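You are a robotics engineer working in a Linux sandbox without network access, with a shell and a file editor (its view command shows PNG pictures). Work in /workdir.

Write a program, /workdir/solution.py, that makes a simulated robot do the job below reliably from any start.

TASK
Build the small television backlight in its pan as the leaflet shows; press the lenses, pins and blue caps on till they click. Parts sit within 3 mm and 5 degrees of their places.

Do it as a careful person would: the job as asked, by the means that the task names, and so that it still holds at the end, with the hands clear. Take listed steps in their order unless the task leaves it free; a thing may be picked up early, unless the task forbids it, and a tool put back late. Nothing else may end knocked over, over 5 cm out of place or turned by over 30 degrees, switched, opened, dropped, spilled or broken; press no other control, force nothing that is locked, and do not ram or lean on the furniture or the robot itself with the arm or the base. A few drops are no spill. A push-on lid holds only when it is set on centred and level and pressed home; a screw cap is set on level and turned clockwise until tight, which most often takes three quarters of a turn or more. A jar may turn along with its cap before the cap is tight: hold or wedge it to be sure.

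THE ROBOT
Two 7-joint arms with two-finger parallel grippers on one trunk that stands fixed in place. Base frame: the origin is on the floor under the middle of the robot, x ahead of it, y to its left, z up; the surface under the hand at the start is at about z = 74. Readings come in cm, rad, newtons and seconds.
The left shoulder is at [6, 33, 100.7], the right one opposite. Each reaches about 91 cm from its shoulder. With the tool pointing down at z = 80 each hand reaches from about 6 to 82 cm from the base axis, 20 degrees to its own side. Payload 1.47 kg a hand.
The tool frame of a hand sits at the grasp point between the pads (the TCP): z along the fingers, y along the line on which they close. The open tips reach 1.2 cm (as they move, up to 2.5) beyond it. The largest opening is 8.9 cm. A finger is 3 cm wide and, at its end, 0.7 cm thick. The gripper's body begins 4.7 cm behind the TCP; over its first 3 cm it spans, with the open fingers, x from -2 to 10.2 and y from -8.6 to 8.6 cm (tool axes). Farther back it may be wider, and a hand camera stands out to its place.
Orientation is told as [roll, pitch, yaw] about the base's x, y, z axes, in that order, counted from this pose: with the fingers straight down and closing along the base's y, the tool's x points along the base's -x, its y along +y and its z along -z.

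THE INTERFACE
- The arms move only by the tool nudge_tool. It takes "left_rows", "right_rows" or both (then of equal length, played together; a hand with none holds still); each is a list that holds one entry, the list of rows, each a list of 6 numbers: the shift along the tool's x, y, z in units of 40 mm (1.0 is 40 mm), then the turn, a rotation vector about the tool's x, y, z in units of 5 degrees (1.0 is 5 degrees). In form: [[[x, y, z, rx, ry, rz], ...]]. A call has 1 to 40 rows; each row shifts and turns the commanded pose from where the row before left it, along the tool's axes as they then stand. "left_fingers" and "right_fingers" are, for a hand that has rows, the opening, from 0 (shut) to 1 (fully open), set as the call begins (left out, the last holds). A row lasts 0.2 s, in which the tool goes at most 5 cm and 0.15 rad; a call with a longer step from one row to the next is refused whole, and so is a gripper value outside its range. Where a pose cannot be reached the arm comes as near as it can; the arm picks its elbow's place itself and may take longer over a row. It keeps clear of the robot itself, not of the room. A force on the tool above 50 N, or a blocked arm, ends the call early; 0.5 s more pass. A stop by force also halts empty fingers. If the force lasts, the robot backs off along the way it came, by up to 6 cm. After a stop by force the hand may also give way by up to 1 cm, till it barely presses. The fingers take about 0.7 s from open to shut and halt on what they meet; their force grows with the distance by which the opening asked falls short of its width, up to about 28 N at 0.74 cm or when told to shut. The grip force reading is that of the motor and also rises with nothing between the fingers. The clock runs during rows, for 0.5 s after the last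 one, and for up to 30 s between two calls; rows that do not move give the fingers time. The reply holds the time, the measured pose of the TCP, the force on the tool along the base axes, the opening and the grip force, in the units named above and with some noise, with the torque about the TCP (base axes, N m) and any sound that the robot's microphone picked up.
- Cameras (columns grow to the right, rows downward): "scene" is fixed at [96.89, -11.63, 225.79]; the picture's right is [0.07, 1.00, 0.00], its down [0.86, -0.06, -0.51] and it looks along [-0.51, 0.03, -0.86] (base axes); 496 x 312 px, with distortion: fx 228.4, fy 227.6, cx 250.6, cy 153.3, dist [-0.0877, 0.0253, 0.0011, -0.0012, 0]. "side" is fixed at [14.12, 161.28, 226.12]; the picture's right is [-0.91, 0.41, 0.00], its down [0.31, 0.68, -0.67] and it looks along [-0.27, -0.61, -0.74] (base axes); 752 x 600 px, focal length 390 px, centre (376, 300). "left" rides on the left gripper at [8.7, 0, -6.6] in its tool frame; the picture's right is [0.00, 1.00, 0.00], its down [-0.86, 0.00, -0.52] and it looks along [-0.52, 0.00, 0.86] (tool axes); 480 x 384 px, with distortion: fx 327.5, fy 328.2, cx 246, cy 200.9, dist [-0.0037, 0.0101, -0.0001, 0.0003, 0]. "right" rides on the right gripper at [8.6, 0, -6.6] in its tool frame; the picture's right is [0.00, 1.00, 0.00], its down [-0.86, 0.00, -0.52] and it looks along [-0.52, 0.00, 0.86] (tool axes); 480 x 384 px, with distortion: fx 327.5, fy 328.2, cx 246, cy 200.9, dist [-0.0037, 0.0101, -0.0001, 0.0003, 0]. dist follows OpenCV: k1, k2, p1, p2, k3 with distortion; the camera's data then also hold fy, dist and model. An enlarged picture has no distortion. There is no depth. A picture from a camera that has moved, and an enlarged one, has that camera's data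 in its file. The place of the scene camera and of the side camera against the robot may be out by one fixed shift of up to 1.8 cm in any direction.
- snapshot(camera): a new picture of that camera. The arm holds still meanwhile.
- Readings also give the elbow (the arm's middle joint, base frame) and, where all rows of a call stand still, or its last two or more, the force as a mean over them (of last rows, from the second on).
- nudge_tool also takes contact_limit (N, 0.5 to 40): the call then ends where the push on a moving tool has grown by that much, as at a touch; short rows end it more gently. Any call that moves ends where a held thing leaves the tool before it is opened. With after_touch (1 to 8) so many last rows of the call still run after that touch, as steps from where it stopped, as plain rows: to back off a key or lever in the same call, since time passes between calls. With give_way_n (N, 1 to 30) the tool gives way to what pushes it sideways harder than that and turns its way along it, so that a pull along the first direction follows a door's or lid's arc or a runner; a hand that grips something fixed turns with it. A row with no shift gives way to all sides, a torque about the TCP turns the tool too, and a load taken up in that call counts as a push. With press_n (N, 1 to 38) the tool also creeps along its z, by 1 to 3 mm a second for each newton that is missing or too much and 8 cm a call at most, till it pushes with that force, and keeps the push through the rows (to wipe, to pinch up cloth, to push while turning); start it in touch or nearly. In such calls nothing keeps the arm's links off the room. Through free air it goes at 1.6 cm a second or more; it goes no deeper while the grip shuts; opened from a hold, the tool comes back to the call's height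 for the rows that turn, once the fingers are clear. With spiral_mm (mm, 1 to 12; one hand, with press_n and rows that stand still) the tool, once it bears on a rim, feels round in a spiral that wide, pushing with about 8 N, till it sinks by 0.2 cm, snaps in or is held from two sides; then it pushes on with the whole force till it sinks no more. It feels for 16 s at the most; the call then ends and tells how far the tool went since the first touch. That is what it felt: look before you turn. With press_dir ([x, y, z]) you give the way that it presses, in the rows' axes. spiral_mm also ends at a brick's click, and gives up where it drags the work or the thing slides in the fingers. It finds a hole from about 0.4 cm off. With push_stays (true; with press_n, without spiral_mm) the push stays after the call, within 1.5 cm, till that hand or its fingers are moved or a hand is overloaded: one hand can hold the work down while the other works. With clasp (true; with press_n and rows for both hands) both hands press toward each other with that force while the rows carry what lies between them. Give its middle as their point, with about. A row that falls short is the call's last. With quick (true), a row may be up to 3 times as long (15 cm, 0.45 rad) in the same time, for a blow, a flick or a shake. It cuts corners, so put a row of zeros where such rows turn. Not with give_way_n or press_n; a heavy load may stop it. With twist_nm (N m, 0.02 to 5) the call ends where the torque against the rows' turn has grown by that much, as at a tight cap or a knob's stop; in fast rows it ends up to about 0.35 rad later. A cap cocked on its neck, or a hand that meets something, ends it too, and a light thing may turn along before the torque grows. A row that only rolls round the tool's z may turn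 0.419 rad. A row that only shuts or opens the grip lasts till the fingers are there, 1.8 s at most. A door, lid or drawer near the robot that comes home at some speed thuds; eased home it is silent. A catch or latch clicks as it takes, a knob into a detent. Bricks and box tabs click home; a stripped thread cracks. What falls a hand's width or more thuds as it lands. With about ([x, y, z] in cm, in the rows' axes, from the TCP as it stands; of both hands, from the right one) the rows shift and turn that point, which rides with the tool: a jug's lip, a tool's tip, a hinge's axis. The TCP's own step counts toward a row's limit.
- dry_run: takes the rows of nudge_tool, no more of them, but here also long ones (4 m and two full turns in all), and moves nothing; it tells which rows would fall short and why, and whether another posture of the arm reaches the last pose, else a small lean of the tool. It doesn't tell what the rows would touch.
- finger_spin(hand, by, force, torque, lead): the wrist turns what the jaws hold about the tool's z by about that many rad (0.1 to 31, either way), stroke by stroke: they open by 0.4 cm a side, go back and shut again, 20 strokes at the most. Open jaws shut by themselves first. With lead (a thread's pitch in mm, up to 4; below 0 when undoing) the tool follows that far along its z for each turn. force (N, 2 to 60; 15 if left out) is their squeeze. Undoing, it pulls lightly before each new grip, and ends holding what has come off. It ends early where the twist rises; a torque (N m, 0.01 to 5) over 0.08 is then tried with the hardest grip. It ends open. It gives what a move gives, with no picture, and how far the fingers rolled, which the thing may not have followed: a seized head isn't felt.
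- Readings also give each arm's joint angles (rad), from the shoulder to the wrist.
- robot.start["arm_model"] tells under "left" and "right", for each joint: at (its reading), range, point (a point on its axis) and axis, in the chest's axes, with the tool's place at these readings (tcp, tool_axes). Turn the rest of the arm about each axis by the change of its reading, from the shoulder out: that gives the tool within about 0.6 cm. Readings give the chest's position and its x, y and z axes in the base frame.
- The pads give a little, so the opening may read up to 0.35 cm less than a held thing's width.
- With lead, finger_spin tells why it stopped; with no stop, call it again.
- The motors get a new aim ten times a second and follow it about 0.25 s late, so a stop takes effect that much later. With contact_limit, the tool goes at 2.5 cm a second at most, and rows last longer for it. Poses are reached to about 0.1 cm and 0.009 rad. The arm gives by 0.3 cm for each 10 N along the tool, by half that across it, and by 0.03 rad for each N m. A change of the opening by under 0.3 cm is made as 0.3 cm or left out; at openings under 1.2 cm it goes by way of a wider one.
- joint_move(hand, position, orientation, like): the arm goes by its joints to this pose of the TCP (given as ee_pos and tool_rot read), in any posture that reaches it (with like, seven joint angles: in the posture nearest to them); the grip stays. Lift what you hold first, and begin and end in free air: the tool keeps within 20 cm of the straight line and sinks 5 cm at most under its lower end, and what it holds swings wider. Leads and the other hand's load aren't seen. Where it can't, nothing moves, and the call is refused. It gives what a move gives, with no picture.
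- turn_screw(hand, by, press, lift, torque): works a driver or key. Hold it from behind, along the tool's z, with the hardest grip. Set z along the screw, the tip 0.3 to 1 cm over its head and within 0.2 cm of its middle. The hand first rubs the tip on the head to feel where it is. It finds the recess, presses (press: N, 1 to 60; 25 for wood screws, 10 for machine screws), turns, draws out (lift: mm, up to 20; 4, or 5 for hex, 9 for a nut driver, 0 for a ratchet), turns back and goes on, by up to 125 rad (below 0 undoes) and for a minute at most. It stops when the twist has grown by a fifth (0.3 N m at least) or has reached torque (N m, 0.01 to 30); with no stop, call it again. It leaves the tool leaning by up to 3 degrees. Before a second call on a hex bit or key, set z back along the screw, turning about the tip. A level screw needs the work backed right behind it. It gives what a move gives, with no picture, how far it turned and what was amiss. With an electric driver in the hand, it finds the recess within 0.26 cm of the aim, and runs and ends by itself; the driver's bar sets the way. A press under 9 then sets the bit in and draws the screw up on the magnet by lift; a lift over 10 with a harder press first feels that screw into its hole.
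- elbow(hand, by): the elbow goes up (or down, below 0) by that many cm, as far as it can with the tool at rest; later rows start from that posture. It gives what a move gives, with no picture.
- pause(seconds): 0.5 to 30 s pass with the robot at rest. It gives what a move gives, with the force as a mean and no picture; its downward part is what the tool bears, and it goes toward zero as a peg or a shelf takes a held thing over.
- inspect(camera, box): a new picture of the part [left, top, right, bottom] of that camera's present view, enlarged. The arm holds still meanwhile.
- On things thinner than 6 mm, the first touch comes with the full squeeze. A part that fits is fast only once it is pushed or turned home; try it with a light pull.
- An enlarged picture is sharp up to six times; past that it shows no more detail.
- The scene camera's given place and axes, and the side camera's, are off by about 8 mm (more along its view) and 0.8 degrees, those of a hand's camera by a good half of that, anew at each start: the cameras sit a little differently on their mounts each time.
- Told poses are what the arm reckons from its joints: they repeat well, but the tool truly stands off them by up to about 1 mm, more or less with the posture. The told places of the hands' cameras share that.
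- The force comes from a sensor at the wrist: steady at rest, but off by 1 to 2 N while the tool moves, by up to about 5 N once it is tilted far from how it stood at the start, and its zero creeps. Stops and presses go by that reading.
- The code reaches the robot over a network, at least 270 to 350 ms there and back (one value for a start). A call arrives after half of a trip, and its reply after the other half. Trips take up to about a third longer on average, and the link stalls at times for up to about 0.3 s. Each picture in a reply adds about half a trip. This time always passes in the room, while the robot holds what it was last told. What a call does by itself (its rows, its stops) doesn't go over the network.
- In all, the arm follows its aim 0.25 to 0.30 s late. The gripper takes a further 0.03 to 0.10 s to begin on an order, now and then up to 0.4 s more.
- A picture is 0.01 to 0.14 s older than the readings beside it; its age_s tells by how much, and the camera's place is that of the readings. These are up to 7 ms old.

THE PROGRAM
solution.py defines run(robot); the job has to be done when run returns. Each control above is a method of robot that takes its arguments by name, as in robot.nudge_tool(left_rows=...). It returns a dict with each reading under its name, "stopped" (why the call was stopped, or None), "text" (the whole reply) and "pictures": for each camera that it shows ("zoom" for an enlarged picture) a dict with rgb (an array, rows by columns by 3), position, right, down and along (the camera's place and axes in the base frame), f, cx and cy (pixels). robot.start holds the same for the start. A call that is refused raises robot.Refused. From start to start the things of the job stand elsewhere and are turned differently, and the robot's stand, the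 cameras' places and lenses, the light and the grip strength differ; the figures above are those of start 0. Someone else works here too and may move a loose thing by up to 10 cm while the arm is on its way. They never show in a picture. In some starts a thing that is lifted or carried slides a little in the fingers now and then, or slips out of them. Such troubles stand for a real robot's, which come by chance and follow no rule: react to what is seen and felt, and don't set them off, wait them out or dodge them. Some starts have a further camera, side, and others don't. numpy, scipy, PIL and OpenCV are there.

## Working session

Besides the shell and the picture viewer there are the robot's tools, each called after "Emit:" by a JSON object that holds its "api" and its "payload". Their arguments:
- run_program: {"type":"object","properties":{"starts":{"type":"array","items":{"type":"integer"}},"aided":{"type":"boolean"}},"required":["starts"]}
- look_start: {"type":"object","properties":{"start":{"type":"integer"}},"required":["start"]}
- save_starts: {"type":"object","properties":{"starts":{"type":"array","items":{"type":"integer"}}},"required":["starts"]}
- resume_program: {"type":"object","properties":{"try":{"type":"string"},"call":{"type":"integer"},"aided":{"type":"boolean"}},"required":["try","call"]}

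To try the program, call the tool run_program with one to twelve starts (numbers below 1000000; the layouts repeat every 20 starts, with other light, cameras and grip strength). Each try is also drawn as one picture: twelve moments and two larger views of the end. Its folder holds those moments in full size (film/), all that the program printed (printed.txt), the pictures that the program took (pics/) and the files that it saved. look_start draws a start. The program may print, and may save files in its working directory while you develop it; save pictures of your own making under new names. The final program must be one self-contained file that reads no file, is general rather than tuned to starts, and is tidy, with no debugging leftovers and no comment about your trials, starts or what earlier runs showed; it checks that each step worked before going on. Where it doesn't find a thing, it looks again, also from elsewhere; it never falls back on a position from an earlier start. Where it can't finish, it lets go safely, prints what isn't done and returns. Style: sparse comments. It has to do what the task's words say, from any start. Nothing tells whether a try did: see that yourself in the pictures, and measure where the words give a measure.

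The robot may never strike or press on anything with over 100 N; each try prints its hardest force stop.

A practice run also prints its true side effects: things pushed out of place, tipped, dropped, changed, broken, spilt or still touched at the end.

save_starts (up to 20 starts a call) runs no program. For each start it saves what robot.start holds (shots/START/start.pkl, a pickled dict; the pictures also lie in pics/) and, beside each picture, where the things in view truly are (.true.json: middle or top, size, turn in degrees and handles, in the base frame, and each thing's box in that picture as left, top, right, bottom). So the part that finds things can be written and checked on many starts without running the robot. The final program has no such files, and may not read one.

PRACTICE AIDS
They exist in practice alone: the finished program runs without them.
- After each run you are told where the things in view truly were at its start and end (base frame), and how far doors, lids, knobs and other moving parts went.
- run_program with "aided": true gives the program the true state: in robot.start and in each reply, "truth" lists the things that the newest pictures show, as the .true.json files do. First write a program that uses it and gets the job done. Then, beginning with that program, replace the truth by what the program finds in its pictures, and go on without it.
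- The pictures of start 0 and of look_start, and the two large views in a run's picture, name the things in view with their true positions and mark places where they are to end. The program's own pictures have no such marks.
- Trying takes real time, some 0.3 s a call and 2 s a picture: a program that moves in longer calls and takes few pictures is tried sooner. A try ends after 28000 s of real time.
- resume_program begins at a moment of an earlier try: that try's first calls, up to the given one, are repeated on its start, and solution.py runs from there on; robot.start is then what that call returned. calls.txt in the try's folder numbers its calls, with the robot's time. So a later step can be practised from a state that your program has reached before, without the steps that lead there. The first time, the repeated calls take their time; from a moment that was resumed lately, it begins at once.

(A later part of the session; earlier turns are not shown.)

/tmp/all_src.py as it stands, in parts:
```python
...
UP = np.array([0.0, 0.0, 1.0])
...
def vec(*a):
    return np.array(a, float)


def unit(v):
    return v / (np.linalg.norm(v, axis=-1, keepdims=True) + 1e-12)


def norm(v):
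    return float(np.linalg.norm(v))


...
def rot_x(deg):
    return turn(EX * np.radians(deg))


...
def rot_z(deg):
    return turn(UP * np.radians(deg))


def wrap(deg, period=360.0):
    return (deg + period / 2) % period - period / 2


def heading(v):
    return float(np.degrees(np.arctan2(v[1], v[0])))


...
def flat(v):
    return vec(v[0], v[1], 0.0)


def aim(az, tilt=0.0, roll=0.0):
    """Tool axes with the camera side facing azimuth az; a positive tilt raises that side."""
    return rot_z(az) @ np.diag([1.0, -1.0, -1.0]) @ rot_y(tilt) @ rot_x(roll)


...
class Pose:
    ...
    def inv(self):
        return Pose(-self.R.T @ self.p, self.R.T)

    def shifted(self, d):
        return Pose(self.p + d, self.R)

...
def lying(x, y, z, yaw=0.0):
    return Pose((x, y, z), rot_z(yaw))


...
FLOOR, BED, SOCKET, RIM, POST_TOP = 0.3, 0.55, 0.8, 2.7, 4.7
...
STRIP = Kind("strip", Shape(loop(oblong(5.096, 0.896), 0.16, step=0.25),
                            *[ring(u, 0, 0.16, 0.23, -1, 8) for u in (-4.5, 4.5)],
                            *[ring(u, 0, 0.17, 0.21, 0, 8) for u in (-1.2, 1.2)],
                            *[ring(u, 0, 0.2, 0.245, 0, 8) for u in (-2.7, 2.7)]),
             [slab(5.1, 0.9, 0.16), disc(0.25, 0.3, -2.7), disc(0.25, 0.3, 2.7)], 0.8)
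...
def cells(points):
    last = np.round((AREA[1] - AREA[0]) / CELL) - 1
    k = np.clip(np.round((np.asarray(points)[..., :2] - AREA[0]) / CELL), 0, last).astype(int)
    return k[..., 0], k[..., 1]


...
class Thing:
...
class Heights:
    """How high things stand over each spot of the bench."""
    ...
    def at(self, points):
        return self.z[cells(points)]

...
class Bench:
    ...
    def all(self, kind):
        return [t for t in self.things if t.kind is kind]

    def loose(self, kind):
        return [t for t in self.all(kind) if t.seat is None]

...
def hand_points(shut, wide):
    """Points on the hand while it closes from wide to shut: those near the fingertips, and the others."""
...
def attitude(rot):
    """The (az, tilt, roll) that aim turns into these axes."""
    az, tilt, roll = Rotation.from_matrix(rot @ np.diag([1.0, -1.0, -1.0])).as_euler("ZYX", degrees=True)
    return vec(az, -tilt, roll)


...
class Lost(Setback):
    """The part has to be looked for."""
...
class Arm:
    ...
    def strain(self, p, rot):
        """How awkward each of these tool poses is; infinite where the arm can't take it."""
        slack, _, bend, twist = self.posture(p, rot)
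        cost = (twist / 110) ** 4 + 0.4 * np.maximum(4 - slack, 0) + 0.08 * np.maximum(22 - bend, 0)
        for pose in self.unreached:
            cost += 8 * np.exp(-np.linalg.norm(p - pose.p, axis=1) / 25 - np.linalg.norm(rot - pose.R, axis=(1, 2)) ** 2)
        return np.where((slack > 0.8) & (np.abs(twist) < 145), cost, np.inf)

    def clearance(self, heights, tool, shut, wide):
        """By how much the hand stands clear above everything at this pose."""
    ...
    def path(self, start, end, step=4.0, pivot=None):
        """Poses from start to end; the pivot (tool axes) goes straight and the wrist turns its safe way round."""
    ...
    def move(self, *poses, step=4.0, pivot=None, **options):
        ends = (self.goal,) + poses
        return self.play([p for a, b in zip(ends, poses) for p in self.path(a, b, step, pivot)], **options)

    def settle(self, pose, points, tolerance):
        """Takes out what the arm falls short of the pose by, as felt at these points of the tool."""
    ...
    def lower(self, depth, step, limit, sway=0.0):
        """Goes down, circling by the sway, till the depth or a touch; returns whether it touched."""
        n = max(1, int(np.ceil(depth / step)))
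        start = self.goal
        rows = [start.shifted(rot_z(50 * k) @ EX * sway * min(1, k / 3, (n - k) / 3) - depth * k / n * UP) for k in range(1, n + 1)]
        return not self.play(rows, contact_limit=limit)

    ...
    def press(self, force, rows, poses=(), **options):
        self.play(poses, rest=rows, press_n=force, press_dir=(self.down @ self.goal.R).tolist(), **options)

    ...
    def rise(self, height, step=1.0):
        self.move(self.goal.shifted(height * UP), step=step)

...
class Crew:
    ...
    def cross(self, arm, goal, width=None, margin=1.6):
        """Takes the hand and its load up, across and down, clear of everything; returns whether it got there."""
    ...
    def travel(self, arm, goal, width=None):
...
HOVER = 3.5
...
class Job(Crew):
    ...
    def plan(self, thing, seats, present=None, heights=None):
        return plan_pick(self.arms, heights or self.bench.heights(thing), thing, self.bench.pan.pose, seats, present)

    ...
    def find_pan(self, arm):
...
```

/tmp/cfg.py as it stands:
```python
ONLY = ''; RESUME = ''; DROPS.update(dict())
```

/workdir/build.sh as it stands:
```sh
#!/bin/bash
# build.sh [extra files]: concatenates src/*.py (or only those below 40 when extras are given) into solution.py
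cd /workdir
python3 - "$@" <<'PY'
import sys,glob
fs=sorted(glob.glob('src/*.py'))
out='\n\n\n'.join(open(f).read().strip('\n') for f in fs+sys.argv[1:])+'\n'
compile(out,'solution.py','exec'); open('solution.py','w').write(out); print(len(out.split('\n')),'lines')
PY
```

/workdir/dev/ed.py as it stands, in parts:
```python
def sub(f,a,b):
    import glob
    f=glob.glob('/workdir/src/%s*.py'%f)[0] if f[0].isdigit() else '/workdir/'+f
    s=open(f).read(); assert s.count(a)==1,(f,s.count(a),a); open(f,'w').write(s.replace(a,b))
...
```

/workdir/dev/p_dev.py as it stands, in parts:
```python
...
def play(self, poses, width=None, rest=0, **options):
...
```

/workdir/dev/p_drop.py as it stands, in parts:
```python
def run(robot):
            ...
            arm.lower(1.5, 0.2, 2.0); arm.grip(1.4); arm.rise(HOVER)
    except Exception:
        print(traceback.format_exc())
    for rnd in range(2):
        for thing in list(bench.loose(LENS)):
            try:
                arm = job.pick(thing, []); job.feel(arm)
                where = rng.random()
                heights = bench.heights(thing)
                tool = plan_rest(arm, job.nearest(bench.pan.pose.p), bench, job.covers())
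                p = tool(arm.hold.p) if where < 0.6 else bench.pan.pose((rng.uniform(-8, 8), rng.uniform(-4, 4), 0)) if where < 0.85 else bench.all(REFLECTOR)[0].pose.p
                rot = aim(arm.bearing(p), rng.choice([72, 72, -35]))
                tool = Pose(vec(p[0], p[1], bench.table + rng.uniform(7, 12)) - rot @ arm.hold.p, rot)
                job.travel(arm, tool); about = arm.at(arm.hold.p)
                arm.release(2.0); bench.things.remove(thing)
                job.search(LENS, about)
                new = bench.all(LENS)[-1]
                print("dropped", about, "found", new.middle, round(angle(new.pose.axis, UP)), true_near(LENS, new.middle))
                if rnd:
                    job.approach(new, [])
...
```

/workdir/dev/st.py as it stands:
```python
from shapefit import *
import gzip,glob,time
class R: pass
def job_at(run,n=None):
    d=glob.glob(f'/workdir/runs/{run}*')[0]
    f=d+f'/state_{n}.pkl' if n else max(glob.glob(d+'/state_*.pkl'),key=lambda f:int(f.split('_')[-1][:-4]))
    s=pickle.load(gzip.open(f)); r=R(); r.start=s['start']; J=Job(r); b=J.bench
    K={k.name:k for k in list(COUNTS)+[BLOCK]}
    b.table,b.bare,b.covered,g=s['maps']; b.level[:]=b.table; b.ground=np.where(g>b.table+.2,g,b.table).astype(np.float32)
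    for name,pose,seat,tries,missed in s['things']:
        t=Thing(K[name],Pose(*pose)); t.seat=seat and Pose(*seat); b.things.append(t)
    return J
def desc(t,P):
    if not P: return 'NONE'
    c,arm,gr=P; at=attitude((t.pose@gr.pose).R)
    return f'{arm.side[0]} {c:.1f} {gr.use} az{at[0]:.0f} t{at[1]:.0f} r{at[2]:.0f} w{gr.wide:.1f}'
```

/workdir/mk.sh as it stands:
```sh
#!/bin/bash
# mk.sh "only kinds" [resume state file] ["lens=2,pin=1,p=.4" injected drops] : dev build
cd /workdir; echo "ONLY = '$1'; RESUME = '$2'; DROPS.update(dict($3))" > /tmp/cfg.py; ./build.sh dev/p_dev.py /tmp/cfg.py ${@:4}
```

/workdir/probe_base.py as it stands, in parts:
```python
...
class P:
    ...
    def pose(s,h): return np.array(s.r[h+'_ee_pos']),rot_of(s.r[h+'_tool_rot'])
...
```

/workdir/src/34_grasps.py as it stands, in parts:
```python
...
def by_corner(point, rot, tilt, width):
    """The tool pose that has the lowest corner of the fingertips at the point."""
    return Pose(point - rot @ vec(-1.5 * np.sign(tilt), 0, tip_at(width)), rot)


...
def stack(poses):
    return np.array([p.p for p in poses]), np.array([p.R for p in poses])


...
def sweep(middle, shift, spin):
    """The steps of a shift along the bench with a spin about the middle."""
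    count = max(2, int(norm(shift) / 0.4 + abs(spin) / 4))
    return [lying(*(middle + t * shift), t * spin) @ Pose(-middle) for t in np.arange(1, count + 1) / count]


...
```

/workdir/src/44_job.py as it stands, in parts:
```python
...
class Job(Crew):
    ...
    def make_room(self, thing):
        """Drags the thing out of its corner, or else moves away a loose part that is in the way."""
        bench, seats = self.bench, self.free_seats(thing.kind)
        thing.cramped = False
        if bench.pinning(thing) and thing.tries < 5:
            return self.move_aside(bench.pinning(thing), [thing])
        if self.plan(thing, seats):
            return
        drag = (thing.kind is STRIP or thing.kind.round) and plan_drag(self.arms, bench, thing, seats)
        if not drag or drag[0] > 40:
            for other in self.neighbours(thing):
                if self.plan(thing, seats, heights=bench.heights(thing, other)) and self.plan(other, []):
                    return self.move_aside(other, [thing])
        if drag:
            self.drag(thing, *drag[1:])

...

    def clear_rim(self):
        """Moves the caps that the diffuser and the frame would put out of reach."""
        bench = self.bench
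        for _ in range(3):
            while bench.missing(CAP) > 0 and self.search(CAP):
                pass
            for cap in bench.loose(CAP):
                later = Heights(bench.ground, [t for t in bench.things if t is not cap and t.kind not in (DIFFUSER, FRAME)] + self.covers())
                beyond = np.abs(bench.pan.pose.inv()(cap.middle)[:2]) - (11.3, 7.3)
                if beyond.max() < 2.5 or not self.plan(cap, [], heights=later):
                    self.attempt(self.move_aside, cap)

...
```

```bash
cd /workdir && cat dev/ed.py && cat >> src/34_grasps.py <<'E'


def plan_pry(arms, bench, thing):
    """For a strip that lies along a bed: how one pad jams it against the far wall and swings its near end out.

    Returns the (arm, tool pose, opening, way to that wall, the swing's steps), or None."""
    pan, width, best = bench.pan.pose, 5.0, (np.inf, None)
    inside = pan.inv() @ thing.pose
    if np.any(np.abs(inside.p) > (10, 1.3, 1.0)) or abs(wrap(inside.yaw - 90, 180)) > 8:
        return None
    for end in (-1, 1):
        ahead = thing.pose.R[:, 0] * end
        way = unit(flat(ahead)) * max(0.9 - inside.p[1] * np.sign(ahead @ pan.R[:, 1]), 0.05)
        there = thing.pose.shifted(way)
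        heights = Heights(bench.ground, [t for t in bench.things if t is not thing] + [Thing(STRIP, there)])
        spin = 26 * np.sign(np.cross(ahead, flat(there.p - pan.p))[2])
        steps = sweep(there.p + 5.1 * ahead, 0.8 * unit(way), spin)
        for side, tilt, offset, arm in itertools.product((-1, 1), (22, 15, 29, 38, -15, -22), (0, -0.3, 0.3, -0.6, 0.6), arms):
            rot = aim(heading(ahead) - 90 * side, tilt, 4 * side)
            corner = flat(there(vec(-5.38 * end, offset, 0))) + (pan.p[2] + FLOOR) * UP
            tool = by_corner(corner - rot[:, 1] * side * width / 2, rot, tilt, width)
            swung = [step @ tool.shifted(1.4 * UP) for step in steps[::-2]]
            cost = arm.strain(*stack([tool] + swung)).max() + abs(tilt - 22) / 20 + abs(offset) + 0.3 * norm(way)
            if cost < best[0] and all(arm.clearance(heights, pose, width, width) > -0.07 for pose in [tool] + swung):
                best = cost, (arm, tool, width, way, steps)
    return best[1]
E
cd dev && python3 - <<'E'
from ed import *
sub('44','''        drag = (thing.kind is STRIP or''','''        pry = thing.kind is STRIP and plan_pry(self.arms, bench, thing)
        if pry:
            return self.pry(thing, *pry)
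        drag = (thing.kind is STRIP or''')
sub('44','''    def clear_rim(self):''','''    def pry(self, thing, arm, tool, width, way, steps):
        """Slides the strip up to the pan's wall, lifts its other end with one pad and lays that end across the bed."""
        print("   pry", arm.side, tool.p, attitude(tool.R), way, round(steps[-1].yaw))  # DEV
        ahead, above = unit(way), tool.shifted(0.8 * UP)
        self.travel(arm, tool.shifted(HOVER * UP), width)
        arm.lower(HOVER - 0.8, 0.5, 4.0)
        for slide in (True, False)[norm(way) < 0.15:]:
            arm.settle(above, vec(0, 0, 2.3)[None], 0.07)
            arm.lower(1.0, 0.07, 2.0)
            print("      on it", arm.at.p - tool.p, arm.force)  # DEV
            if slide:
                arm.press(4.0, 4)
                arm.press(4.0, 1, arm.path(arm.goal, arm.goal.shifted(way + 0.15 * ahead), 0.15))
                arm.move(arm.goal.shifted(0.6 * UP), above, step=0.4)
        jammed = arm.goal.shifted(0.1 * arm.down + 0.55 * ahead)
        lifted = jammed.shifted(1.5 * UP + 0.3 * ahead)
        arm.move(jammed, lifted, step=0.15)
        self.true_strip()  # DEV
        arm.play([step @ lifted for step in steps])
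        self.true_strip()  # DEV
        arm.move(arm.goal.shifted(-0.4 * UP - 0.9 * steps[-1].R @ ahead), step=0.2)
        arm.rise(HOVER)
        self.true_strip()  # DEV
        self.find_pan(arm)
        thing.pose = steps[-1] @ thing.pose.shifted(way)
        raise Lost(thing, "it has been prised up")

    def clear_rim(self):''')
E
cat >> p_dev.py <<'E'


def true_strip(self):
    if not PEEK:
        return
    self.robot.snapshot(camera=self.busy.side)
    pan = self.bench.pan.pose
    print("      PEEK", self.busy.force, [(t["name"][:12], t["centre"], t.get("tilt"), t.get("yaw")) for t in self.robot.truth or [] if "centre" in t and norm(vec(*t["centre"]) - pan.p) < 11 and ("light strip" in t["name"] or "pan" in t["name"])])


Job.true_strip, PEEK = true_strip, False
E
cd .. && ./mk.sh "" && cd dev && cat > t_x.py <<'E'
from st import *
for run,n in (('032_start116',194),('032_start116',198),('027_start76',102),('022_start73',74)):
    J=job_at(run,n); b=J.bench
    for t in b.loose(STRIP):
        t0=time.time(); P=plan_pry(J.arms,b,t)
        print(run,n,(b.pan.pose.inv()@t.pose).p.round(2),P and (P[0].side,(b.pan.pose.inv()@P[1]).p.round(2),attitude(P[1].R).round(),P[3].round(2),P[4][-1].yaw, (b.pan.pose.inv()@P[4][-1]@t.pose).p.round(2)),round(time.time()-t0,1))
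E
OMP_NUM_THREADS=1 python3 t_x.py
```

```text
def sub(f,a,b):
    import glob
    f=glob.glob('/workdir/src/%s*.py'%f)[0] if f[0].isdigit() else '/workdir/'+f
    s=open(f).read(); assert s.count(a)==1,(f,s.count(a),a); open(f,'w').write(s.replace(a,b))
def cut(f,a,b,new):
    """replaces from a up to (not including) b; b None = end of file"""
    import glob
    f=glob.glob('/workdir/src/%s*.py'%f)[0] if f[0].isdigit() else '/workdir/'+f
    s=open(f).read(); assert s.count(a)==1,(f,s.count(a),a); i=s.index(a); j=len(s) if b is None else s.index(b,i+1); open(f,'w').write(s[:i]+new+s[j:])
2693 lines
032_start116 194 [ 7.66 -0.14  0.57] None 0.2
032_start116 198 [ 7.63 -0.16  0.3 ] None 0.2
027_start76 102 [23.63  3.93  0.  ] None 0.0
027_start76 102 [7.5  0.55 0.57] None 0.2
022_start73 74 [29.49 23.86 -0.04] None 0.0
022_start73 74 [-7.8   0.09  0.2 ] None 0.2
```

```bash
cd /workdir/dev && cat > t_x.py <<'E'
from st import *
J=job_at('032_start116',194); bench=b=J.bench; thing=b.loose(STRIP)[0]; arms=J.arms
pan=b.pan.pose; width=5.; inside=pan.inv()@thing.pose
for end in (-1,1):
    ahead = thing.pose.R[:, 0] * end
    way = unit(flat(ahead)) * max(0.9 - inside.p[1] * np.sign(ahead @ pan.R[:, 1]), 0.05)
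    there = thing.pose.shifted(way)
    heights = Heights(bench.ground, [t for t in bench.things if t is not thing] + [Thing(STRIP, there)])
    spin = 26 * np.sign(np.cross(ahead, flat(there.p - pan.p))[2])
    steps = sweep(there.p + 5.1 * ahead, 0.8 * unit(way), spin)
    for side, tilt, offset in itertools.product((-1, 1), (22, 15, 29, 38, -15, -22), (0, -0.6, 0.6)):
        rot = aim(heading(ahead) - 90 * side, tilt, 4 * side)
        corner = flat(there(vec(-5.38 * end, offset, 0))) + (pan.p[2] + FLOOR) * UP
        tool = by_corner(corner - rot[:, 1] * side * width / 2, rot, tilt, width)
        swung = [step @ tool.shifted(1.4 * UP) for step in steps[::-2]]
        near=tool(hand_points(5.,5.)[0]); g=near[:,2]-heights.close[cells(near)]; k=g.argmin()
        arm=arms[1]
        print(end,side,tilt,offset,pan.inv()(corner).round(2),[round(a.strain(*stack([tool] + swung)).max(),1) for a in arms],round(arm.clearance(heights,tool,5,5),2),pan.inv()(near[k]).round(2),hand_points(5.,5.)[0][k].round(2),round(min(arm.clearance(heights,p,5,5) for p in swung),2))
E
OMP_NUM_THREADS=1 python3 t_x.py | awk 'NR<=72' | cut -c1-150 | sed -n '1,36p'
```

```text
-1 -1 22 0 [ 7.72 -4.48  0.3 ] [np.float64(inf), np.float64(inf)] -1.17 [ 7.39 -5.86  1.53] [-0.71 -3.8   1.22] 0.56
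-1 -1 22 -0.6 [ 7.14 -4.49  0.3 ] [np.float64(inf), np.float64(inf)] -0.74 [ 5.75 -5.88  1.96] [ 0.43 -3.8   1.22] 0.94
-1 -1 22 0.6 [ 8.3  -4.47  0.3 ] [np.float64(inf), np.float64(inf)] -1.22 [ 7.44 -5.86  1.74] [-0.14 -3.8   1.22] 0.81
-1 -1 15 0 [ 7.72 -4.48  0.3 ] [np.float64(inf), np.float64(inf)] -1.3 [ 7.52 -5.86  1.4 ] [-1.   -3.8   1.22] 0.56
-1 -1 15 -0.6 [ 7.14 -4.49  0.3 ] [np.float64(inf), np.float64(inf)] -1.0 [ 5.83 -5.88  1.7 ] [ 0.14 -3.8   1.22] 0.94
-1 -1 15 0.6 [ 8.3  -4.47  0.3 ] [np.float64(inf), np.float64(inf)] -1.15 [ 7.55 -5.86  1.55] [-0.43 -3.8   1.22] 0.73
-1 -1 29 0 [ 7.72 -4.48  0.3 ] [np.float64(inf), np.float64(inf)] -1.39 [ 7.54 -5.86  1.56] [-0.71 -3.8   1.22] 0.57
-1 -1 29 -0.6 [ 7.14 -4.49  0.3 ] [np.float64(inf), np.float64(inf)] -1.03 [ 7.35 -5.88  1.67] [-1.   -3.8   0.94] 0.94
-1 -1 29 0.6 [ 8.3  -4.47  0.3 ] [np.float64(inf), np.float64(inf)] -2.1 [ 7.37 -5.86  1.98] [ 0.14 -3.8   1.22] 0.88
-1 -1 38 0 [ 7.72 -4.48  0.3 ] [np.float64(inf), np.float64(inf)] -2.33 [ 7.51 -5.86  1.75] [-0.43 -3.8   1.22] 0.5
-1 -1 38 -0.6 [ 7.14 -4.49  0.3 ] [np.float64(inf), np.float64(inf)] -1.3 [ 7.38 -5.86  1.4 ] [-1.   -3.8   1.22] 0.91
-1 -1 38 0.6 [ 8.3  -4.47  0.3 ] [np.float64(inf), np.float64(inf)] -2.38 [ 7.42 -5.86  2.28] [ 0.43 -3.8   1.22] 0.27
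-1 -1 -15 0 [ 7.72 -4.48  0.3 ] [np.float64(inf), np.float64(1.4)] -1.84 [10.02 -5.21  0.86] [-0.86 -3.26  2.32] 0.56
-1 -1 -15 -0.6 [ 7.14 -4.49  0.3 ] [np.float64(inf), np.float64(1.3)] -1.67 [10.06 -5.2   1.03] [-1.5  -3.26  2.32] 0.63
-1 -1 -15 0.6 [ 8.3  -4.47  0.3 ] [np.float64(inf), np.float64(1.4)] -2.01 [ 9.98 -5.21  0.69] [-0.21 -3.26  2.32] -0.27
-1 -1 -22 0 [ 7.72 -4.48  0.3 ] [np.float64(inf), np.float64(1.0)] -1.57 [ 9.94 -5.21  1.13] [-0.86 -3.26  2.32] 0.56
-1 -1 -22 -0.6 [ 7.14 -4.49  0.3 ] [np.float64(inf), np.float64(1.0)] -1.33 [ 9.95 -5.21  1.37] [-1.5  -3.26  2.32] 0.66
-1 -1 -22 0.6 [ 8.3  -4.47  0.3 ] [np.float64(inf), np.float64(1.1)] -1.78 [ 9.9  -4.79  0.92] [-0.21 -2.84  2.32] 0.12
-1 1 22 0 [ 7.72 -4.48  0.3 ] [np.float64(inf), np.float64(0.6)] -1.57 [ 9.94 -5.21  1.13] [0.86 3.26 2.32] 0.56
-1 1 22 -0.6 [ 7.14 -4.49  0.3 ] [np.float64(inf), np.float64(0.6)] -1.33 [ 9.95 -5.21  1.37] [1.5  3.26 2.32] 0.66
-1 1 22 0.6 [ 8.3  -4.47  0.3 ] [np.float64(inf), np.float64(0.7)] -1.78 [ 9.9  -4.79  0.92] [0.21 2.84 2.32] 0.12
-1 1 15 0 [ 7.72 -4.48  0.3 ] [np.float64(inf), np.float64(0.8)] -1.84 [10.02 -5.21  0.86] [0.86 3.26 2.32] 0.56
-1 1 15 -0.6 [ 7.14 -4.49  0.3 ] [np.float64(inf), np.float64(0.8)] -1.67 [10.06 -5.2   1.03] [1.5  3.26 2.32] 0.63
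-1 1 15 0.6 [ 8.3  -4.47  0.3 ] [np.float64(inf), np.float64(0.8)] -2.01 [ 9.98 -5.21  0.69] [0.21 3.26 2.32] -0.27
-1 1 29 0 [ 7.72 -4.48  0.3 ] [np.float64(inf), np.float64(0.6)] -1.2 [10.01 -5.21  1.5 ] [1.07 3.26 2.32] 0.57
-1 1 29 -0.6 [ 7.14 -4.49  0.3 ] [np.float64(inf), np.float64(0.6)] -1.14 [ 7.36 -5.86  1.56] [-0.71  3.8   1.22] 0.68
-1 1 29 0.6 [ 8.3  -4.47  0.3 ] [np.float64(inf), np.float64(0.6)] -1.51 [10.02 -5.21  1.19] [0.43 3.26 2.32] 0.77
-1 1 38 0 [ 7.72 -4.48  0.3 ] [np.float64(inf), np.float64(0.7)] -1.3 [ 7.51 -5.86  1.4 ] [-1.    3.8   1.22] 0.57
-1 1 38 -0.6 [ 7.14 -4.49  0.3 ] [np.float64(inf), np.float64(0.7)] -0.95 [ 7.38 -5.86  1.75] [-0.43  3.8   1.22] 0.71
-1 1 38 0.6 [ 8.3  -4.47  0.3 ] [np.float64(inf), np.float64(0.6)] -1.12 [10.03 -5.21  1.58] [0.64 3.26 2.32] 0.83
-1 1 -15 0 [ 7.72 -4.48  0.3 ] [np.float64(inf), np.float64(inf)] -1.3 [ 7.52 -5.86  1.4 ] [1.   3.8  1.22] 0.56
-1 1 -15 -0.6 [ 7.14 -4.49  0.3 ] [np.float64(inf), np.float64(inf)] -1.0 [ 5.83 -5.88  1.7 ] [-0.14  3.8   1.22] 0.94
-1 1 -15 0.6 [ 8.3  -4.47  0.3 ] [np.float64(inf), np.float64(inf)] -1.15 [ 7.55 -5.86  1.55] [0.43 3.8  1.22] 0.73
-1 1 -22 0 [ 7.72 -4.48  0.3 ] [np.float64(inf), np.float64(inf)] -1.17 [ 7.39 -5.86  1.53] [0.71 3.8  1.22] 0.56
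-1 1 -22 -0.6 [ 7.14 -4.49  0.3 ] [np.float64(inf), np.float64(inf)] -0.74 [ 5.75 -5.88  1.96] [-0.43  3.8   1.22] 0.24
-1 1 -22 0.6 [ 8.3  -4.47  0.3 ] [np.float64(inf), np.float64(inf)] -1.22 [ 7.44 -5.86  1.74] [0.14 3.8  1.22] 0.81
```

```bash
cd /workdir/dev && python3 - <<'E'
from ed import *
sub('34','''        for side, tilt, offset, arm in itertools.product((-1, 1), (22, 15, 29, 38, -15, -22), (0, -0.3, 0.3, -0.6, 0.6), arms):
            rot = aim(heading(ahead) - 90 * side, tilt, 4 * side)
            corner = flat(there(vec(-5.38 * end, offset, 0))) + (pan.p[2] + FLOOR) * UP
''','''        for side, tilt, offset, arm in itertools.product((-1, 1), (22, 15, 29, 38, 46, 54, -15, -22), np.arange(-0.75, 0.8, 0.25), arms):
            rot = rot_z(heading(ahead) - 90 * side) @ rot_x(3.5 * side) @ aim(0, tilt)
            corner = flat(there(vec(-5.24 * end, offset, 0))) + (pan.p[2] + FLOOR) * UP
''')
sub('34','pan, width, best = bench.pan.pose, 5.0,','pan, width, best = bench.pan.pose, 5.6,')
E
cd .. && ./mk.sh "" && cd dev && cat > t_x.py <<'E'
from st import *
def show(J,t,tag):
    b=J.bench; t0=time.time(); P=plan_pry(J.arms,b,t)
    print(tag,(b.pan.pose.inv()@t.pose).p.round(2),P and (P[0].side,b.pan.pose.inv()(P[1]((0,0,2.2))).round(2),attitude(P[1].R).round(),P[3].round(2),P[4][-1].yaw, (b.pan.pose.inv()@P[4][-1]@t.pose).p.round(2)),round(time.time()-t0,1))
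for run,n in (('032_start116',194),('032_start116',198),('027_start76',102),('022_start73',74)):
    J=job_at(run,n); b=J.bench
    for t in b.loose(STRIP): show(J,t,f'{run} {n} pan {b.pan.pose.p.round()}')
for run,n in (('032_start116',23),('032_start112',None),('032_start119',None),('032_start115',None)):
    J=job_at(run,n) ; b=J.bench; b.things=[t for t in b.things if t.seat is None]
    for u in (-9.05,-8.4,-7.85,-4.85,-1.55,1.55,4.85,7.85,8.4,9.05):
        t=Thing(STRIP,b.pan.pose@lying(u,0.2,FLOOR,90)); b.things.append(t); show(J,t,f'{run} pan {b.pan.pose.p.round()} {desc(t,J.plan(t,[]))}'); b.things.pop()
E
OMP_NUM_THREADS=1 python3 t_x.py
```

```text
2693 lines
032_start116 194 pan [ 69. -16.  74.] [ 7.66 -0.14  0.57] None 0.3
032_start116 198 pan [ 69. -16.  74.] [ 7.63 -0.16  0.3 ] None 0.3
027_start76 102 pan [ 69. -16.  74.] [23.63  3.93  0.  ] None 0.0
027_start76 102 pan [ 69. -16.  74.] [7.5  0.55 0.57] None 0.3
022_start73 74 pan [ 74. -18.  74.] [29.49 23.86 -0.04] None 0.0
022_start73 74 pan [ 74. -18.  74.] [-7.8   0.09  0.2 ] None 0.2
032_start116 pan [ 69. -16.  74.] NONE [-9.05  0.2   0.3 ] None 0.3
032_start116 pan [ 69. -16.  74.] NONE [-8.4  0.2  0.3] None 0.3
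032_start116 pan [ 69. -16.  74.] NONE [-7.85  0.2   0.3 ] ('right', array([-8.47, -1.59,  1.12]), array([-86.,  22.,  -4.]), array([-0.7 , -0.03,  0.  ]), 25.999999999999996, array([-5.31,  1.59,  0.29])) 0.3
032_start116 pan [ 69. -16.  74.] NONE [-4.85  0.2   0.3 ] ('right', array([-3.46,  1.58,  1.09]), array([94., 22., -4.]), array([1.1 , 0.05, 0.  ]), -25.999999999999996, array([-2.13, -1.23,  0.27])) 0.2
032_start116 pan [ 69. -16.  74.] NONE [-1.55  0.2   0.3 ] ('right', array([-0.66,  1.58,  1.07]), array([94., 22., -4.]), array([1.1 , 0.05, 0.  ]), -25.999999999999996, array([ 1.17, -1.23,  0.27])) 0.2
032_start116 pan [ 69. -16.  74.] NONE [1.55 0.2  0.3 ] ('right', array([2.94, 1.58, 1.04]), array([94., 22., -4.]), array([1.1 , 0.05, 0.  ]), 25.999999999999996, array([-1.17, -1.23,  0.32])) 0.2
032_start116 pan [ 69. -16.  74.] NONE [4.85 0.2  0.3 ] ('left', array([3.47, 1.58, 1.03]), array([-89.,  22.,   4.]), array([1.1 , 0.05, 0.  ]), 25.999999999999996, array([ 2.13, -1.23,  0.32])) 0.2
032_start116 pan [ 69. -16.  74.] NONE [7.85 0.2  0.3 ] None 0.3
032_start116 pan [ 69. -16.  74.] NONE [8.4 0.2 0.3] None 0.3
032_start116 pan [ 69. -16.  74.] NONE [9.05 0.2  0.3 ] None 0.3
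032_start112 pan [ 70. -11.  74.] NONE [-9.05  0.2   0.3 ] None 0.2
032_start112 pan [ 70. -11.  74.] NONE [-8.4  0.2  0.3] None 0.2
032_start112 pan [ 70. -11.  74.] NONE [-7.85  0.2   0.3 ] None 0.2
032_start112 pan [ 70. -11.  74.] NONE [-4.85  0.2   0.3 ] ('right', array([-3.47,  1.58,  1.05]), array([91., 22., -4.]), array([ 1.1 , -0.01,  0.  ]), -25.999999999999996, array([-2.13, -1.23,  0.3 ])) 0.2
032_start112 pan [ 70. -11.  74.] NONE [-1.55  0.2   0.3 ] ('right', array([-0.92,  1.58,  1.05]), array([91., 22., -4.]), array([ 1.1 , -0.01,  0.  ]), -25.999999999999996, array([ 1.17, -1.23,  0.3 ])) 0.2
032_start112 pan [ 70. -11.  74.] NONE [1.55 0.2  0.3 ] ('right', array([ 2.93, -1.58,  1.05]), array([88., 22.,  4.]), array([-0.7 ,  0.01,  0.  ]), -25.999999999999996, array([-0.99,  1.59,  0.3 ])) 0.2
032_start112 pan [ 70. -11.  74.] NONE [4.85 0.2  0.3 ] ('left', array([3.47, 1.58, 1.05]), array([-92.,  22.,   4.]), array([ 1.1 , -0.01,  0.  ]), 25.999999999999996, array([ 2.13, -1.23,  0.3 ])) 0.2
032_start112 pan [ 70. -11.  74.] NONE [7.85 0.2  0.3 ] ('right', array([ 8.48, -1.58,  1.05]), array([88., 22.,  4.]), array([-0.7 ,  0.01,  0.  ]), -25.999999999999996, array([5.31, 1.59, 0.3 ])) 0.2
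032_start112 pan [ 70. -11.  74.] NONE [8.4 0.2 0.3] None 0.2
032_start112 pan [ 70. -11.  74.] NONE [9.05 0.2  0.3 ] None 0.2
032_start119 pan [ 69. -27.  74.] NONE [-9.05  0.2   0.3 ] None 0.2
032_start119 pan [ 69. -27.  74.] NONE [-8.4  0.2  0.3] None 0.2
032_start119 pan [ 69. -27.  74.] NONE [-7.85  0.2   0.3 ] None 0.2
032_start119 pan [ 69. -27.  74.] NONE [-4.85  0.2   0.3 ] ('right', array([-3.47,  1.58,  1.05]), array([86., 22., -4.]), array([ 1.09, -0.11,  0.  ]), -25.999999999999996, array([-2.13, -1.23,  0.3 ])) 0.2
032_start119 pan [ 69. -27.  74.] NONE [-1.55  0.2   0.3 ] ('right', array([-2.93, -1.58,  1.05]), array([-94.,  22.,  -4.]), array([-0.7 ,  0.07,  0.  ]), 25.999999999999996, array([0.99, 1.59, 0.3 ])) 0.2
032_start119 pan [ 69. -27.  74.] NONE [1.55 0.2  0.3 ] ('right', array([ 2.93, -1.58,  1.05]), array([83., 22.,  4.]), array([-0.7 ,  0.07,  0.  ]), -25.999999999999996, array([-0.99,  1.59,  0.3 ])) 0.2
032_start119 pan [ 69. -27.  74.] NONE [4.85 0.2  0.3 ] ('right', array([ 5.48, -1.58,  1.05]), array([83., 22.,  4.]), array([-0.7 ,  0.07,  0.  ]), -25.999999999999996, array([2.31, 1.59, 0.3 ])) 0.2
032_start119 pan [ 69. -27.  74.] NONE [7.85 0.2  0.3 ] None 0.2
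032_start119 pan [ 69. -27.  74.] NONE [8.4 0.2 0.3] None 0.2
032_start119 pan [ 69. -27.  74.] NONE [9.05 0.2  0.3 ] None 0.2
032_start115 pan [65. -6. 74.] NONE [-9.05  0.2   0.3 ] None 0.2
032_start115 pan [65. -6. 74.] NONE [-8.4  0.2  0.3] None 0.2
032_start115 pan [65. -6. 74.] NONE [-7.85  0.2   0.3 ] None 0.3
032_start115 pan [65. -6. 74.] NONE [-4.85  0.2   0.3 ] ('right', array([-3.47,  1.58,  1.05]), array([91., 22., -4.]), array([ 1.1, -0. ,  0. ]), -25.999999999999996, array([-2.13, -1.23,  0.3 ])) 0.2
032_start115 pan [65. -6. 74.] NONE [-1.55  0.2   0.3 ] ('left', array([-2.93, -1.58,  1.05]), array([-89.,  22.,  -4.]), array([-0.7,  0. ,  0. ]), 25.999999999999996, array([0.99, 1.59, 0.3 ])) 0.2
032_start115 pan [65. -6. 74.] NONE [1.55 0.2  0.3 ] ('right', array([ 2.93, -1.58,  1.05]), array([88., 22.,  4.]), array([-0.7,  0. ,  0. ]), -25.999999999999996, array([-0.99,  1.59,  0.3 ])) 0.2
032_start115 pan [65. -6. 74.] NONE [4.85 0.2  0.3 ] ('left', array([3.47, 1.58, 1.05]), array([-92.,  22.,   4.]), array([ 1.1, -0. ,  0. ]), 25.999999999999996, array([ 2.13, -1.23,  0.3 ])) 0.2
032_start115 pan [65. -6. 74.] NONE [7.85 0.2  0.3 ] ('right', array([8.48, 1.58, 1.05]), array([91., 22., -4.]), array([ 1.1, -0. ,  0. ]), 25.999999999999996, array([ 5.13, -1.23,  0.3 ])) 0.2
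032_start115 pan [65. -6. 74.] NONE [8.4 0.2 0.3] None 0.3
032_start115 pan [65. -6. 74.] NONE [9.05 0.2  0.3 ] None 0.3
```

```bash
cd /workdir/dev && python3 - <<'E'
from ed import *
sub('34','''        spin = 26 * np.sign(''','''        heights.close = heights.z
        spin = 26 * np.sign(''')
E
cd .. && ./mk.sh "" && cd dev && sed -i 's/for u in (-9.05,-8.4,-7.85,-4.85,-1.55,1.55,4.85,7.85,8.4,9.05)/for u in (-9.05,-8.4,-7.85,7.85,8.4,9.05)/' t_x.py && OMP_NUM_THREADS=1 python3 t_x.py | sed 's/array//g' | cut -c1-170
```

```text
2694 lines
032_start116 194 pan [ 69. -16.  74.] [ 7.66 -0.14  0.57] None 0.3
032_start116 198 pan [ 69. -16.  74.] [ 7.63 -0.16  0.3 ] None 0.3
027_start76 102 pan [ 69. -16.  74.] [23.63  3.93  0.  ] None 0.0
027_start76 102 pan [ 69. -16.  74.] [7.5  0.55 0.57] None 0.3
022_start73 74 pan [ 74. -18.  74.] [29.49 23.86 -0.04] None 0.0
022_start73 74 pan [ 74. -18.  74.] [-7.8   0.09  0.2 ] None 0.2
032_start116 pan [ 69. -16.  74.] NONE [-9.05  0.2   0.3 ] None 0.3
032_start116 pan [ 69. -16.  74.] NONE [-8.4  0.2  0.3] None 0.3
032_start116 pan [ 69. -16.  74.] NONE [-7.85  0.2   0.3 ] ('right', ([-8.47, -1.59,  1.12]), ([-86.,  22.,  -4.]), ([-0.7 , -0.03,  0.  ]), 25.999999999999996, ([-5.31, 
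032_start116 pan [ 69. -16.  74.] NONE [7.85 0.2  0.3 ] None 0.3
032_start116 pan [ 69. -16.  74.] NONE [8.4 0.2 0.3] None 0.3
032_start116 pan [ 69. -16.  74.] NONE [9.05 0.2  0.3 ] None 0.3
032_start112 pan [ 70. -11.  74.] NONE [-9.05  0.2   0.3 ] None 0.2
032_start112 pan [ 70. -11.  74.] NONE [-8.4  0.2  0.3] None 0.2
032_start112 pan [ 70. -11.  74.] NONE [-7.85  0.2   0.3 ] ('right', ([-8.48, -1.58,  1.05]), ([-89.,  22.,  -4.]), ([-0.7 ,  0.01,  0.  ]), 25.999999999999996, ([-5.31, 
032_start112 pan [ 70. -11.  74.] NONE [7.85 0.2  0.3 ] ('right', ([ 8.48, -1.58,  1.05]), ([88., 22.,  4.]), ([-0.7 ,  0.01,  0.  ]), -25.999999999999996, ([5.31, 1.59, 
032_start112 pan [ 70. -11.  74.] NONE [8.4 0.2 0.3] None 0.2
032_start112 pan [ 70. -11.  74.] NONE [9.05 0.2  0.3 ] None 0.2
032_start119 pan [ 69. -27.  74.] NONE [-9.05  0.2   0.3 ] None 0.2
032_start119 pan [ 69. -27.  74.] NONE [-8.4  0.2  0.3] None 0.2
032_start119 pan [ 69. -27.  74.] NONE [-7.85  0.2   0.3 ] ('right', ([-8.48, -1.58,  1.05]), ([-94.,  22.,  -4.]), ([-0.7 ,  0.07,  0.  ]), 25.999999999999996, ([-5.31, 
032_start119 pan [ 69. -27.  74.] NONE [7.85 0.2  0.3 ] ('right', ([ 8.48, -1.58,  1.05]), ([83., 22.,  4.]), ([-0.7 ,  0.07,  0.  ]), -25.999999999999996, ([5.31, 1.59, 
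032_start119 pan [ 69. -27.  74.] NONE [8.4 0.2 0.3] None 0.3
032_start119 pan [ 69. -27.  74.] NONE [9.05 0.2  0.3 ] None 0.2
032_start115 pan [65. -6. 74.] NONE [-9.05  0.2   0.3 ] None 0.3
032_start115 pan [65. -6. 74.] NONE [-8.4  0.2  0.3] None 0.3
032_start115 pan [65. -6. 74.] NONE [-7.85  0.2   0.3 ] ('right', ([-8.48, -1.58,  1.05]), ([-89.,  22.,  -4.]), ([-0.7,  0. ,  0. ]), 25.999999999999996, ([-5.31,  1.59,
032_start115 pan [65. -6. 74.] NONE [7.85 0.2  0.3 ] ('right', ([ 8.48, -1.58,  1.05]), ([88., 22.,  4.]), ([-0.7,  0. ,  0. ]), -25.999999999999996, ([5.31, 1.59, 0.3 ])
032_start115 pan [65. -6. 74.] NONE [8.4 0.2 0.3] None 0.3
032_start115 pan [65. -6. 74.] NONE [9.05 0.2  0.3 ] None 0.2
```

```bash
cd /workdir/dev && cat > t_y.py <<'E'
from st import *
J=job_at('032_start116',194); bench=b=J.bench; thing=b.loose(STRIP)[0]; arms=J.arms
pan=b.pan.pose; width=5.6; inside=pan.inv()@thing.pose
R=[]
for end in (-1,1):
    ahead = thing.pose.R[:, 0] * end
    way = unit(flat(ahead)) * max(0.9 - inside.p[1] * np.sign(ahead @ pan.R[:, 1]), 0.05)
    there = thing.pose.shifted(way)
    heights = Heights(bench.ground, [t for t in bench.things if t is not thing] + [Thing(STRIP, there)]); heights.close=heights.z
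    spin = 26 * np.sign(np.cross(ahead, flat(there.p - pan.p))[2])
    steps = sweep(there.p + 5.1 * ahead, 0.8 * unit(way), spin)
    for side, tilt, offset in itertools.product((-1, 1), (22, 15, 29, 38,46,54, -15, -22), np.arange(-0.75, 0.8, 0.25)):
        rot = rot_z(heading(ahead) - 90 * side) @ rot_x(3.5 * side) @ aim(0, tilt)
        corner = flat(there(vec(-5.24 * end, offset, 0))) + (pan.p[2] + FLOOR) * UP
        tool = by_corner(corner - rot[:, 1] * side * width / 2, rot, tilt, width)
        swung = [step @ tool.shifted(1.4 * UP) for step in steps[::-2]]
        near=tool(hand_points(5.6,5.6)[0]); g=near[:,2]-heights.close[cells(near)]; k=g.argmin()
        arm=arms[1]
        s=[round(float(a.strain(*stack([tool] + swung)).max()),1) for a in arms]
        if min(s)<9: R.append((round(arm.clearance(heights,tool,5.6,5.6),2),end,side,tilt,offset,pan.inv()(corner).round(2),s,round(g[k],2),pan.inv()(near[k]).round(2),hand_points(5.6,5.6)[0][k].round(2),round(min(arm.clearance(heights,p,5.6,5.6) for p in swung),2)))
for r in sorted(R,key=lambda r:-r[0])[:14]: print(*r)
E
OMP_NUM_THREADS=1 python3 t_y.py
```

```text
-0.32 1 -1 -15 0.75 [8.33 4.35 0.3 ] [inf, 0.4] -0.32 [6.46 4.69 0.78] [-0.43 -3.14  2.22] 0.73
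-0.32 1 1 15 0.75 [8.33 4.35 0.3 ] [1.2, 1.4] -0.32 [6.46 4.69 0.78] [0.43 3.14 2.22] 0.73
-0.34 1 -1 -22 0.0 [7.6  4.34 0.3 ] [inf, 0.3] -0.34 [6.4  4.69 0.76] [ 0.21 -3.14  2.22] 0.5
-0.34 1 1 22 0.0 [7.6  4.34 0.3 ] [0.4, 1.5] -0.34 [6.4  4.69 0.76] [-0.21  3.14  2.22] 0.57
-0.38 1 -1 -15 0.5 [8.08 4.35 0.3 ] [inf, 0.4] -0.38 [6.42 4.69 0.72] [-0.21 -3.14  2.22] 0.68
-0.38 1 1 15 0.5 [8.08 4.35 0.3 ] [1.3, 1.4] -0.38 [6.42 4.69 0.72] [0.21 3.14 2.22] 0.68
-0.39 -1 1 38 -0.25 [ 7.48 -4.34  0.3 ] [inf, 0.6] -0.25 [ 7.35 -4.48  0.46] [-1.5   2.93  2.01] 0.57
-0.39 1 -1 38 0.0 [7.6  4.34 0.3 ] [inf, 2.0] -0.21 [10.04 -1.23  2.49] [1.5  2.93 2.22] 0.57
-0.43 1 -1 38 -0.25 [7.36 4.34 0.3 ] [inf, 2.1] -0.43 [7.35 4.68 0.28] [-1.5  -3.14  2.22] 0.7
-0.43 1 -1 -15 0.25 [7.84 4.34 0.3 ] [inf, 0.4] -0.43 [6.39 4.69 0.67] [ 0.   -3.14  2.22] 0.62
-0.43 1 1 15 0.25 [7.84 4.34 0.3 ] [inf, 1.3] -0.43 [6.39 4.69 0.67] [0.   3.14 2.22] 0.62
-0.45 1 -1 -22 0.25 [7.84 4.34 0.3 ] [inf, 0.3] -0.26 [6.45 4.7  0.84] [ 0.   -3.14  2.22] 0.5
-0.45 1 1 22 0.25 [7.84 4.34 0.3 ] [0.4, 1.5] -0.26 [6.45 4.7  0.84] [0.   3.14 2.22] 0.65
-0.46 -1 -1 -15 -0.75 [ 6.99 -4.35  0.3 ] [inf, 1.4] -0.46 [ 7.   -5.11  0.25] [ 1.5  -3.56  2.22] 0.73
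```

```bash
cd /workdir/dev && sed -i "s/J=job_at('032_start116',194); bench=b=J.bench; thing=b.loose(STRIP)\[0\]/J=job_at('027_start76',102); bench=b=J.bench; thing=b.loose(STRIP)[1]; print([(t.seat.p) for t in b.all(STRIP) if t.seat is not None],thing.pose.R.round(2))/" t_y.py && OMP_NUM_THREADS=1 python3 t_y.py; grep -n "TRUE\|checkpoint\|slip" ../runs/027_start76/printed.txt | head -20
```

```text
[array([-6.4 ,  0.  ,  0.55])] [[ 1.   -0.05 -0.  ]
 [ 0.05  0.97  0.25]
 [-0.01 -0.25  0.97]]
-0.14 -1 1 29 -0.25 [ 7.26 -4.34  0.3 ] [inf, 0.5] -0.14 [7.26 1.38 0.65] [-1.5  -2.93  2.22] 0.77
-0.15 1 -1 29 -0.25 [7.26 4.34 0.3 ] [inf, 1.3] -0.15 [ 7.26 -1.38  0.65] [-1.5   2.93  2.22] 0.67
-0.2 1 -1 22 -0.5 [7.01 4.34 0.3 ] [inf, 1.2] -0.2 [ 7.02 -1.38  0.65] [-1.5   2.93  2.22] 0.82
-0.2 1 -1 15 -0.5 [7.01 4.34 0.3 ] [inf, 1.1] -0.2 [ 7.02 -1.38  0.65] [-1.5   2.93  2.22] 0.68
-0.2 1 -1 29 -0.5 [7.01 4.34 0.3 ] [inf, 1.3] -0.2 [ 7.02 -1.38  0.65] [-1.5   2.93  2.22] 0.89
-0.2 1 1 -15 -0.5 [7.01 4.34 0.3 ] [inf, 0.6] -0.2 [ 7.02 -1.38  0.65] [ 1.5  -2.93  2.22] 0.68
-0.2 1 1 -22 -0.5 [7.01 4.34 0.3 ] [inf, 0.4] -0.2 [ 7.02 -1.38  0.65] [ 1.5  -2.93  2.22] 0.82
-0.23 -1 -1 -15 -0.5 [ 7.02 -4.34  0.3 ] [inf, 1.4] -0.23 [7.02 1.38 0.65] [1.5  2.93 2.22] 0.73
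-0.23 -1 -1 -22 -0.5 [ 7.02 -4.34  0.3 ] [inf, 1.1] -0.23 [7.02 1.38 0.65] [1.5  2.93 2.22] 0.81
-0.23 -1 1 22 -0.5 [ 7.02 -4.34  0.3 ] [inf, 0.4] -0.23 [7.02 1.38 0.65] [-1.5  -2.93  2.22] 0.81
-0.23 -1 1 15 -0.5 [ 7.02 -4.34  0.3 ] [inf, 0.4] -0.23 [7.02 1.38 0.65] [-1.5  -2.93  2.22] 0.73
-0.23 -1 1 29 -0.5 [ 7.02 -4.34  0.3 ] [inf, 0.5] -0.23 [7.02 1.38 0.65] [-1.5  -2.93  2.22] 0.88
-0.28 -1 -1 -15 -0.75 [ 6.78 -4.34  0.3 ] [inf, 1.4] -0.28 [ 6.78 -4.89  0.27] [ 1.5  -3.35  2.22] 0.79
-0.28 -1 1 15 -0.75 [ 6.78 -4.34  0.3 ] [inf, 0.3] -0.28 [ 6.78 -4.89  0.27] [-1.5   3.35  2.22] 0.79
12:## checkpoint 23 t 44 done 0
24:## checkpoint 43 t 113 done 0
39:strip: it slipped out of the fingers
44:## checkpoint 70 t 159 done 0
51:## checkpoint 74 t 168 done 0
58:## checkpoint 78 t 176 done 0
77:## checkpoint 102 t 221 done 1
84:## checkpoint 106 t 229 done 1
104:## checkpoint 136 t 301 done 2
111:## checkpoint 140 t 309 done 2
118:## checkpoint 144 t 316 done 2
125:## checkpoint 148 t 324 done 2
132:## checkpoint 152 t 332 done 2
139:## checkpoint 156 t 341 done 2
146:## checkpoint 160 t 348 done 2
153:## checkpoint 164 t 355 done 2
160:## checkpoint 168 t 363 done 2
167:## checkpoint 172 t 371 done 2
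```

```bash
cd /workdir/dev && python3 - <<'E'
from ed import *
sub('34','''        heights = Heights(bench.ground, [t for t in bench.things if t is not thing] + [Thing(STRIP, there)])
        heights.close = heights.z
''','')
sub('34','''    for end in (-1, 1):
        ahead = thing.pose.R[:, 0] * end''','''    heights = bench.heights(thing)
    heights.close = heights.z
    for end in (-1, 1):
        ahead = thing.pose.R[:, 0] * end''')
sub('34','(22, 15, 29, 38, 46, 54, -15, -22), np.arange(-0.75, 0.8, 0.25)','(22, 15, 29, 38, 46, 54, 62, -15, -22), np.arange(-0.75, 0.8, 0.15)')
E
cd .. && echo "PEEK = True" > /tmp/peek.py && ./mk.sh "strip" /workdir/runs/027_start76/state_102.pkl "" /tmp/peek.py && cd dev && OMP_NUM_THREADS=1 python3 t_x.py | sed 's/array//g' | cut -c1-170
```

```text
2697 lines
032_start116 194 pan [ 69. -16.  74.] [ 7.66 -0.14  0.57] None 0.4
032_start116 198 pan [ 69. -16.  74.] [ 7.63 -0.16  0.3 ] None 0.3
027_start76 102 pan [ 69. -16.  74.] [23.63  3.93  0.  ] None 0.0
027_start76 102 pan [ 69. -16.  74.] [7.5  0.55 0.57] ('right', ([ 8.45, -1.58,  1.05]), ([91., 22.,  4.]), ([-0.35, -0.02,  0.  ]), -25.999999999999996, ([5.11, 1.9 , 0.
022_start73 74 pan [ 74. -18.  74.] [29.49 23.86 -0.04] None 0.0
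022_start73 74 pan [ 74. -18.  74.] [-7.8   0.09  0.2 ] None 0.3
032_start116 pan [ 69. -16.  74.] NONE [-9.05  0.2   0.3 ] None 0.3
032_start116 pan [ 69. -16.  74.] NONE [-8.4  0.2  0.3] None 0.3
032_start116 pan [ 69. -16.  74.] NONE [-7.85  0.2   0.3 ] ('right', ([-8.47, -1.59,  1.12]), ([-86.,  22.,  -4.]), ([-0.7 , -0.03,  0.  ]), 25.999999999999996, ([-5.31, 
032_start116 pan [ 69. -16.  74.] NONE [7.85 0.2  0.3 ] None 0.3
032_start116 pan [ 69. -16.  74.] NONE [8.4 0.2 0.3] None 0.3
032_start116 pan [ 69. -16.  74.] NONE [9.05 0.2  0.3 ] None 0.3
032_start112 pan [ 70. -11.  74.] NONE [-9.05  0.2   0.3 ] None 0.3
032_start112 pan [ 70. -11.  74.] NONE [-8.4  0.2  0.3] None 0.3
032_start112 pan [ 70. -11.  74.] NONE [-7.85  0.2   0.3 ] ('right', ([-8.48, -1.58,  1.05]), ([-89.,  22.,  -4.]), ([-0.7 ,  0.01,  0.  ]), 25.999999999999996, ([-5.31, 
032_start112 pan [ 70. -11.  74.] NONE [7.85 0.2  0.3 ] ('right', ([ 8.48, -1.58,  1.05]), ([88., 22.,  4.]), ([-0.7 ,  0.01,  0.  ]), -25.999999999999996, ([5.31, 1.59, 
032_start112 pan [ 70. -11.  74.] NONE [8.4 0.2 0.3] None 0.3
032_start112 pan [ 70. -11.  74.] NONE [9.05 0.2  0.3 ] None 0.3
032_start119 pan [ 69. -27.  74.] NONE [-9.05  0.2   0.3 ] None 0.3
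032_start119 pan [ 69. -27.  74.] NONE [-8.4  0.2  0.3] None 0.3
032_start119 pan [ 69. -27.  74.] NONE [-7.85  0.2   0.3 ] ('right', ([-8.48, -1.58,  1.05]), ([-94.,  22.,  -4.]), ([-0.7 ,  0.07,  0.  ]), 25.999999999999996, ([-5.31, 
032_start119 pan [ 69. -27.  74.] NONE [7.85 0.2  0.3 ] ('right', ([ 8.48, -1.58,  1.05]), ([83., 22.,  4.]), ([-0.7 ,  0.07,  0.  ]), -25.999999999999996, ([5.31, 1.59, 
032_start119 pan [ 69. -27.  74.] NONE [8.4 0.2 0.3] None 0.3
032_start119 pan [ 69. -27.  74.] NONE [9.05 0.2  0.3 ] None 0.3
032_start115 pan [65. -6. 74.] NONE [-9.05  0.2   0.3 ] None 0.4
032_start115 pan [65. -6. 74.] NONE [-8.4  0.2  0.3] None 0.4
032_start115 pan [65. -6. 74.] NONE [-7.85  0.2   0.3 ] ('right', ([-8.48, -1.58,  1.05]), ([-89.,  22.,  -4.]), ([-0.7,  0. ,  0. ]), 25.999999999999996, ([-5.31,  1.59,
032_start115 pan [65. -6. 74.] NONE [7.85 0.2  0.3 ] ('right', ([ 8.48, -1.58,  1.05]), ([88., 22.,  4.]), ([-0.7,  0. ,  0. ]), -25.999999999999996, ([5.31, 1.59, 0.3 ])
032_start115 pan [65. -6. 74.] NONE [8.4 0.2 0.3] None 0.4
032_start115 pan [65. -6. 74.] NONE [9.05 0.2  0.3 ] None 0.4
```

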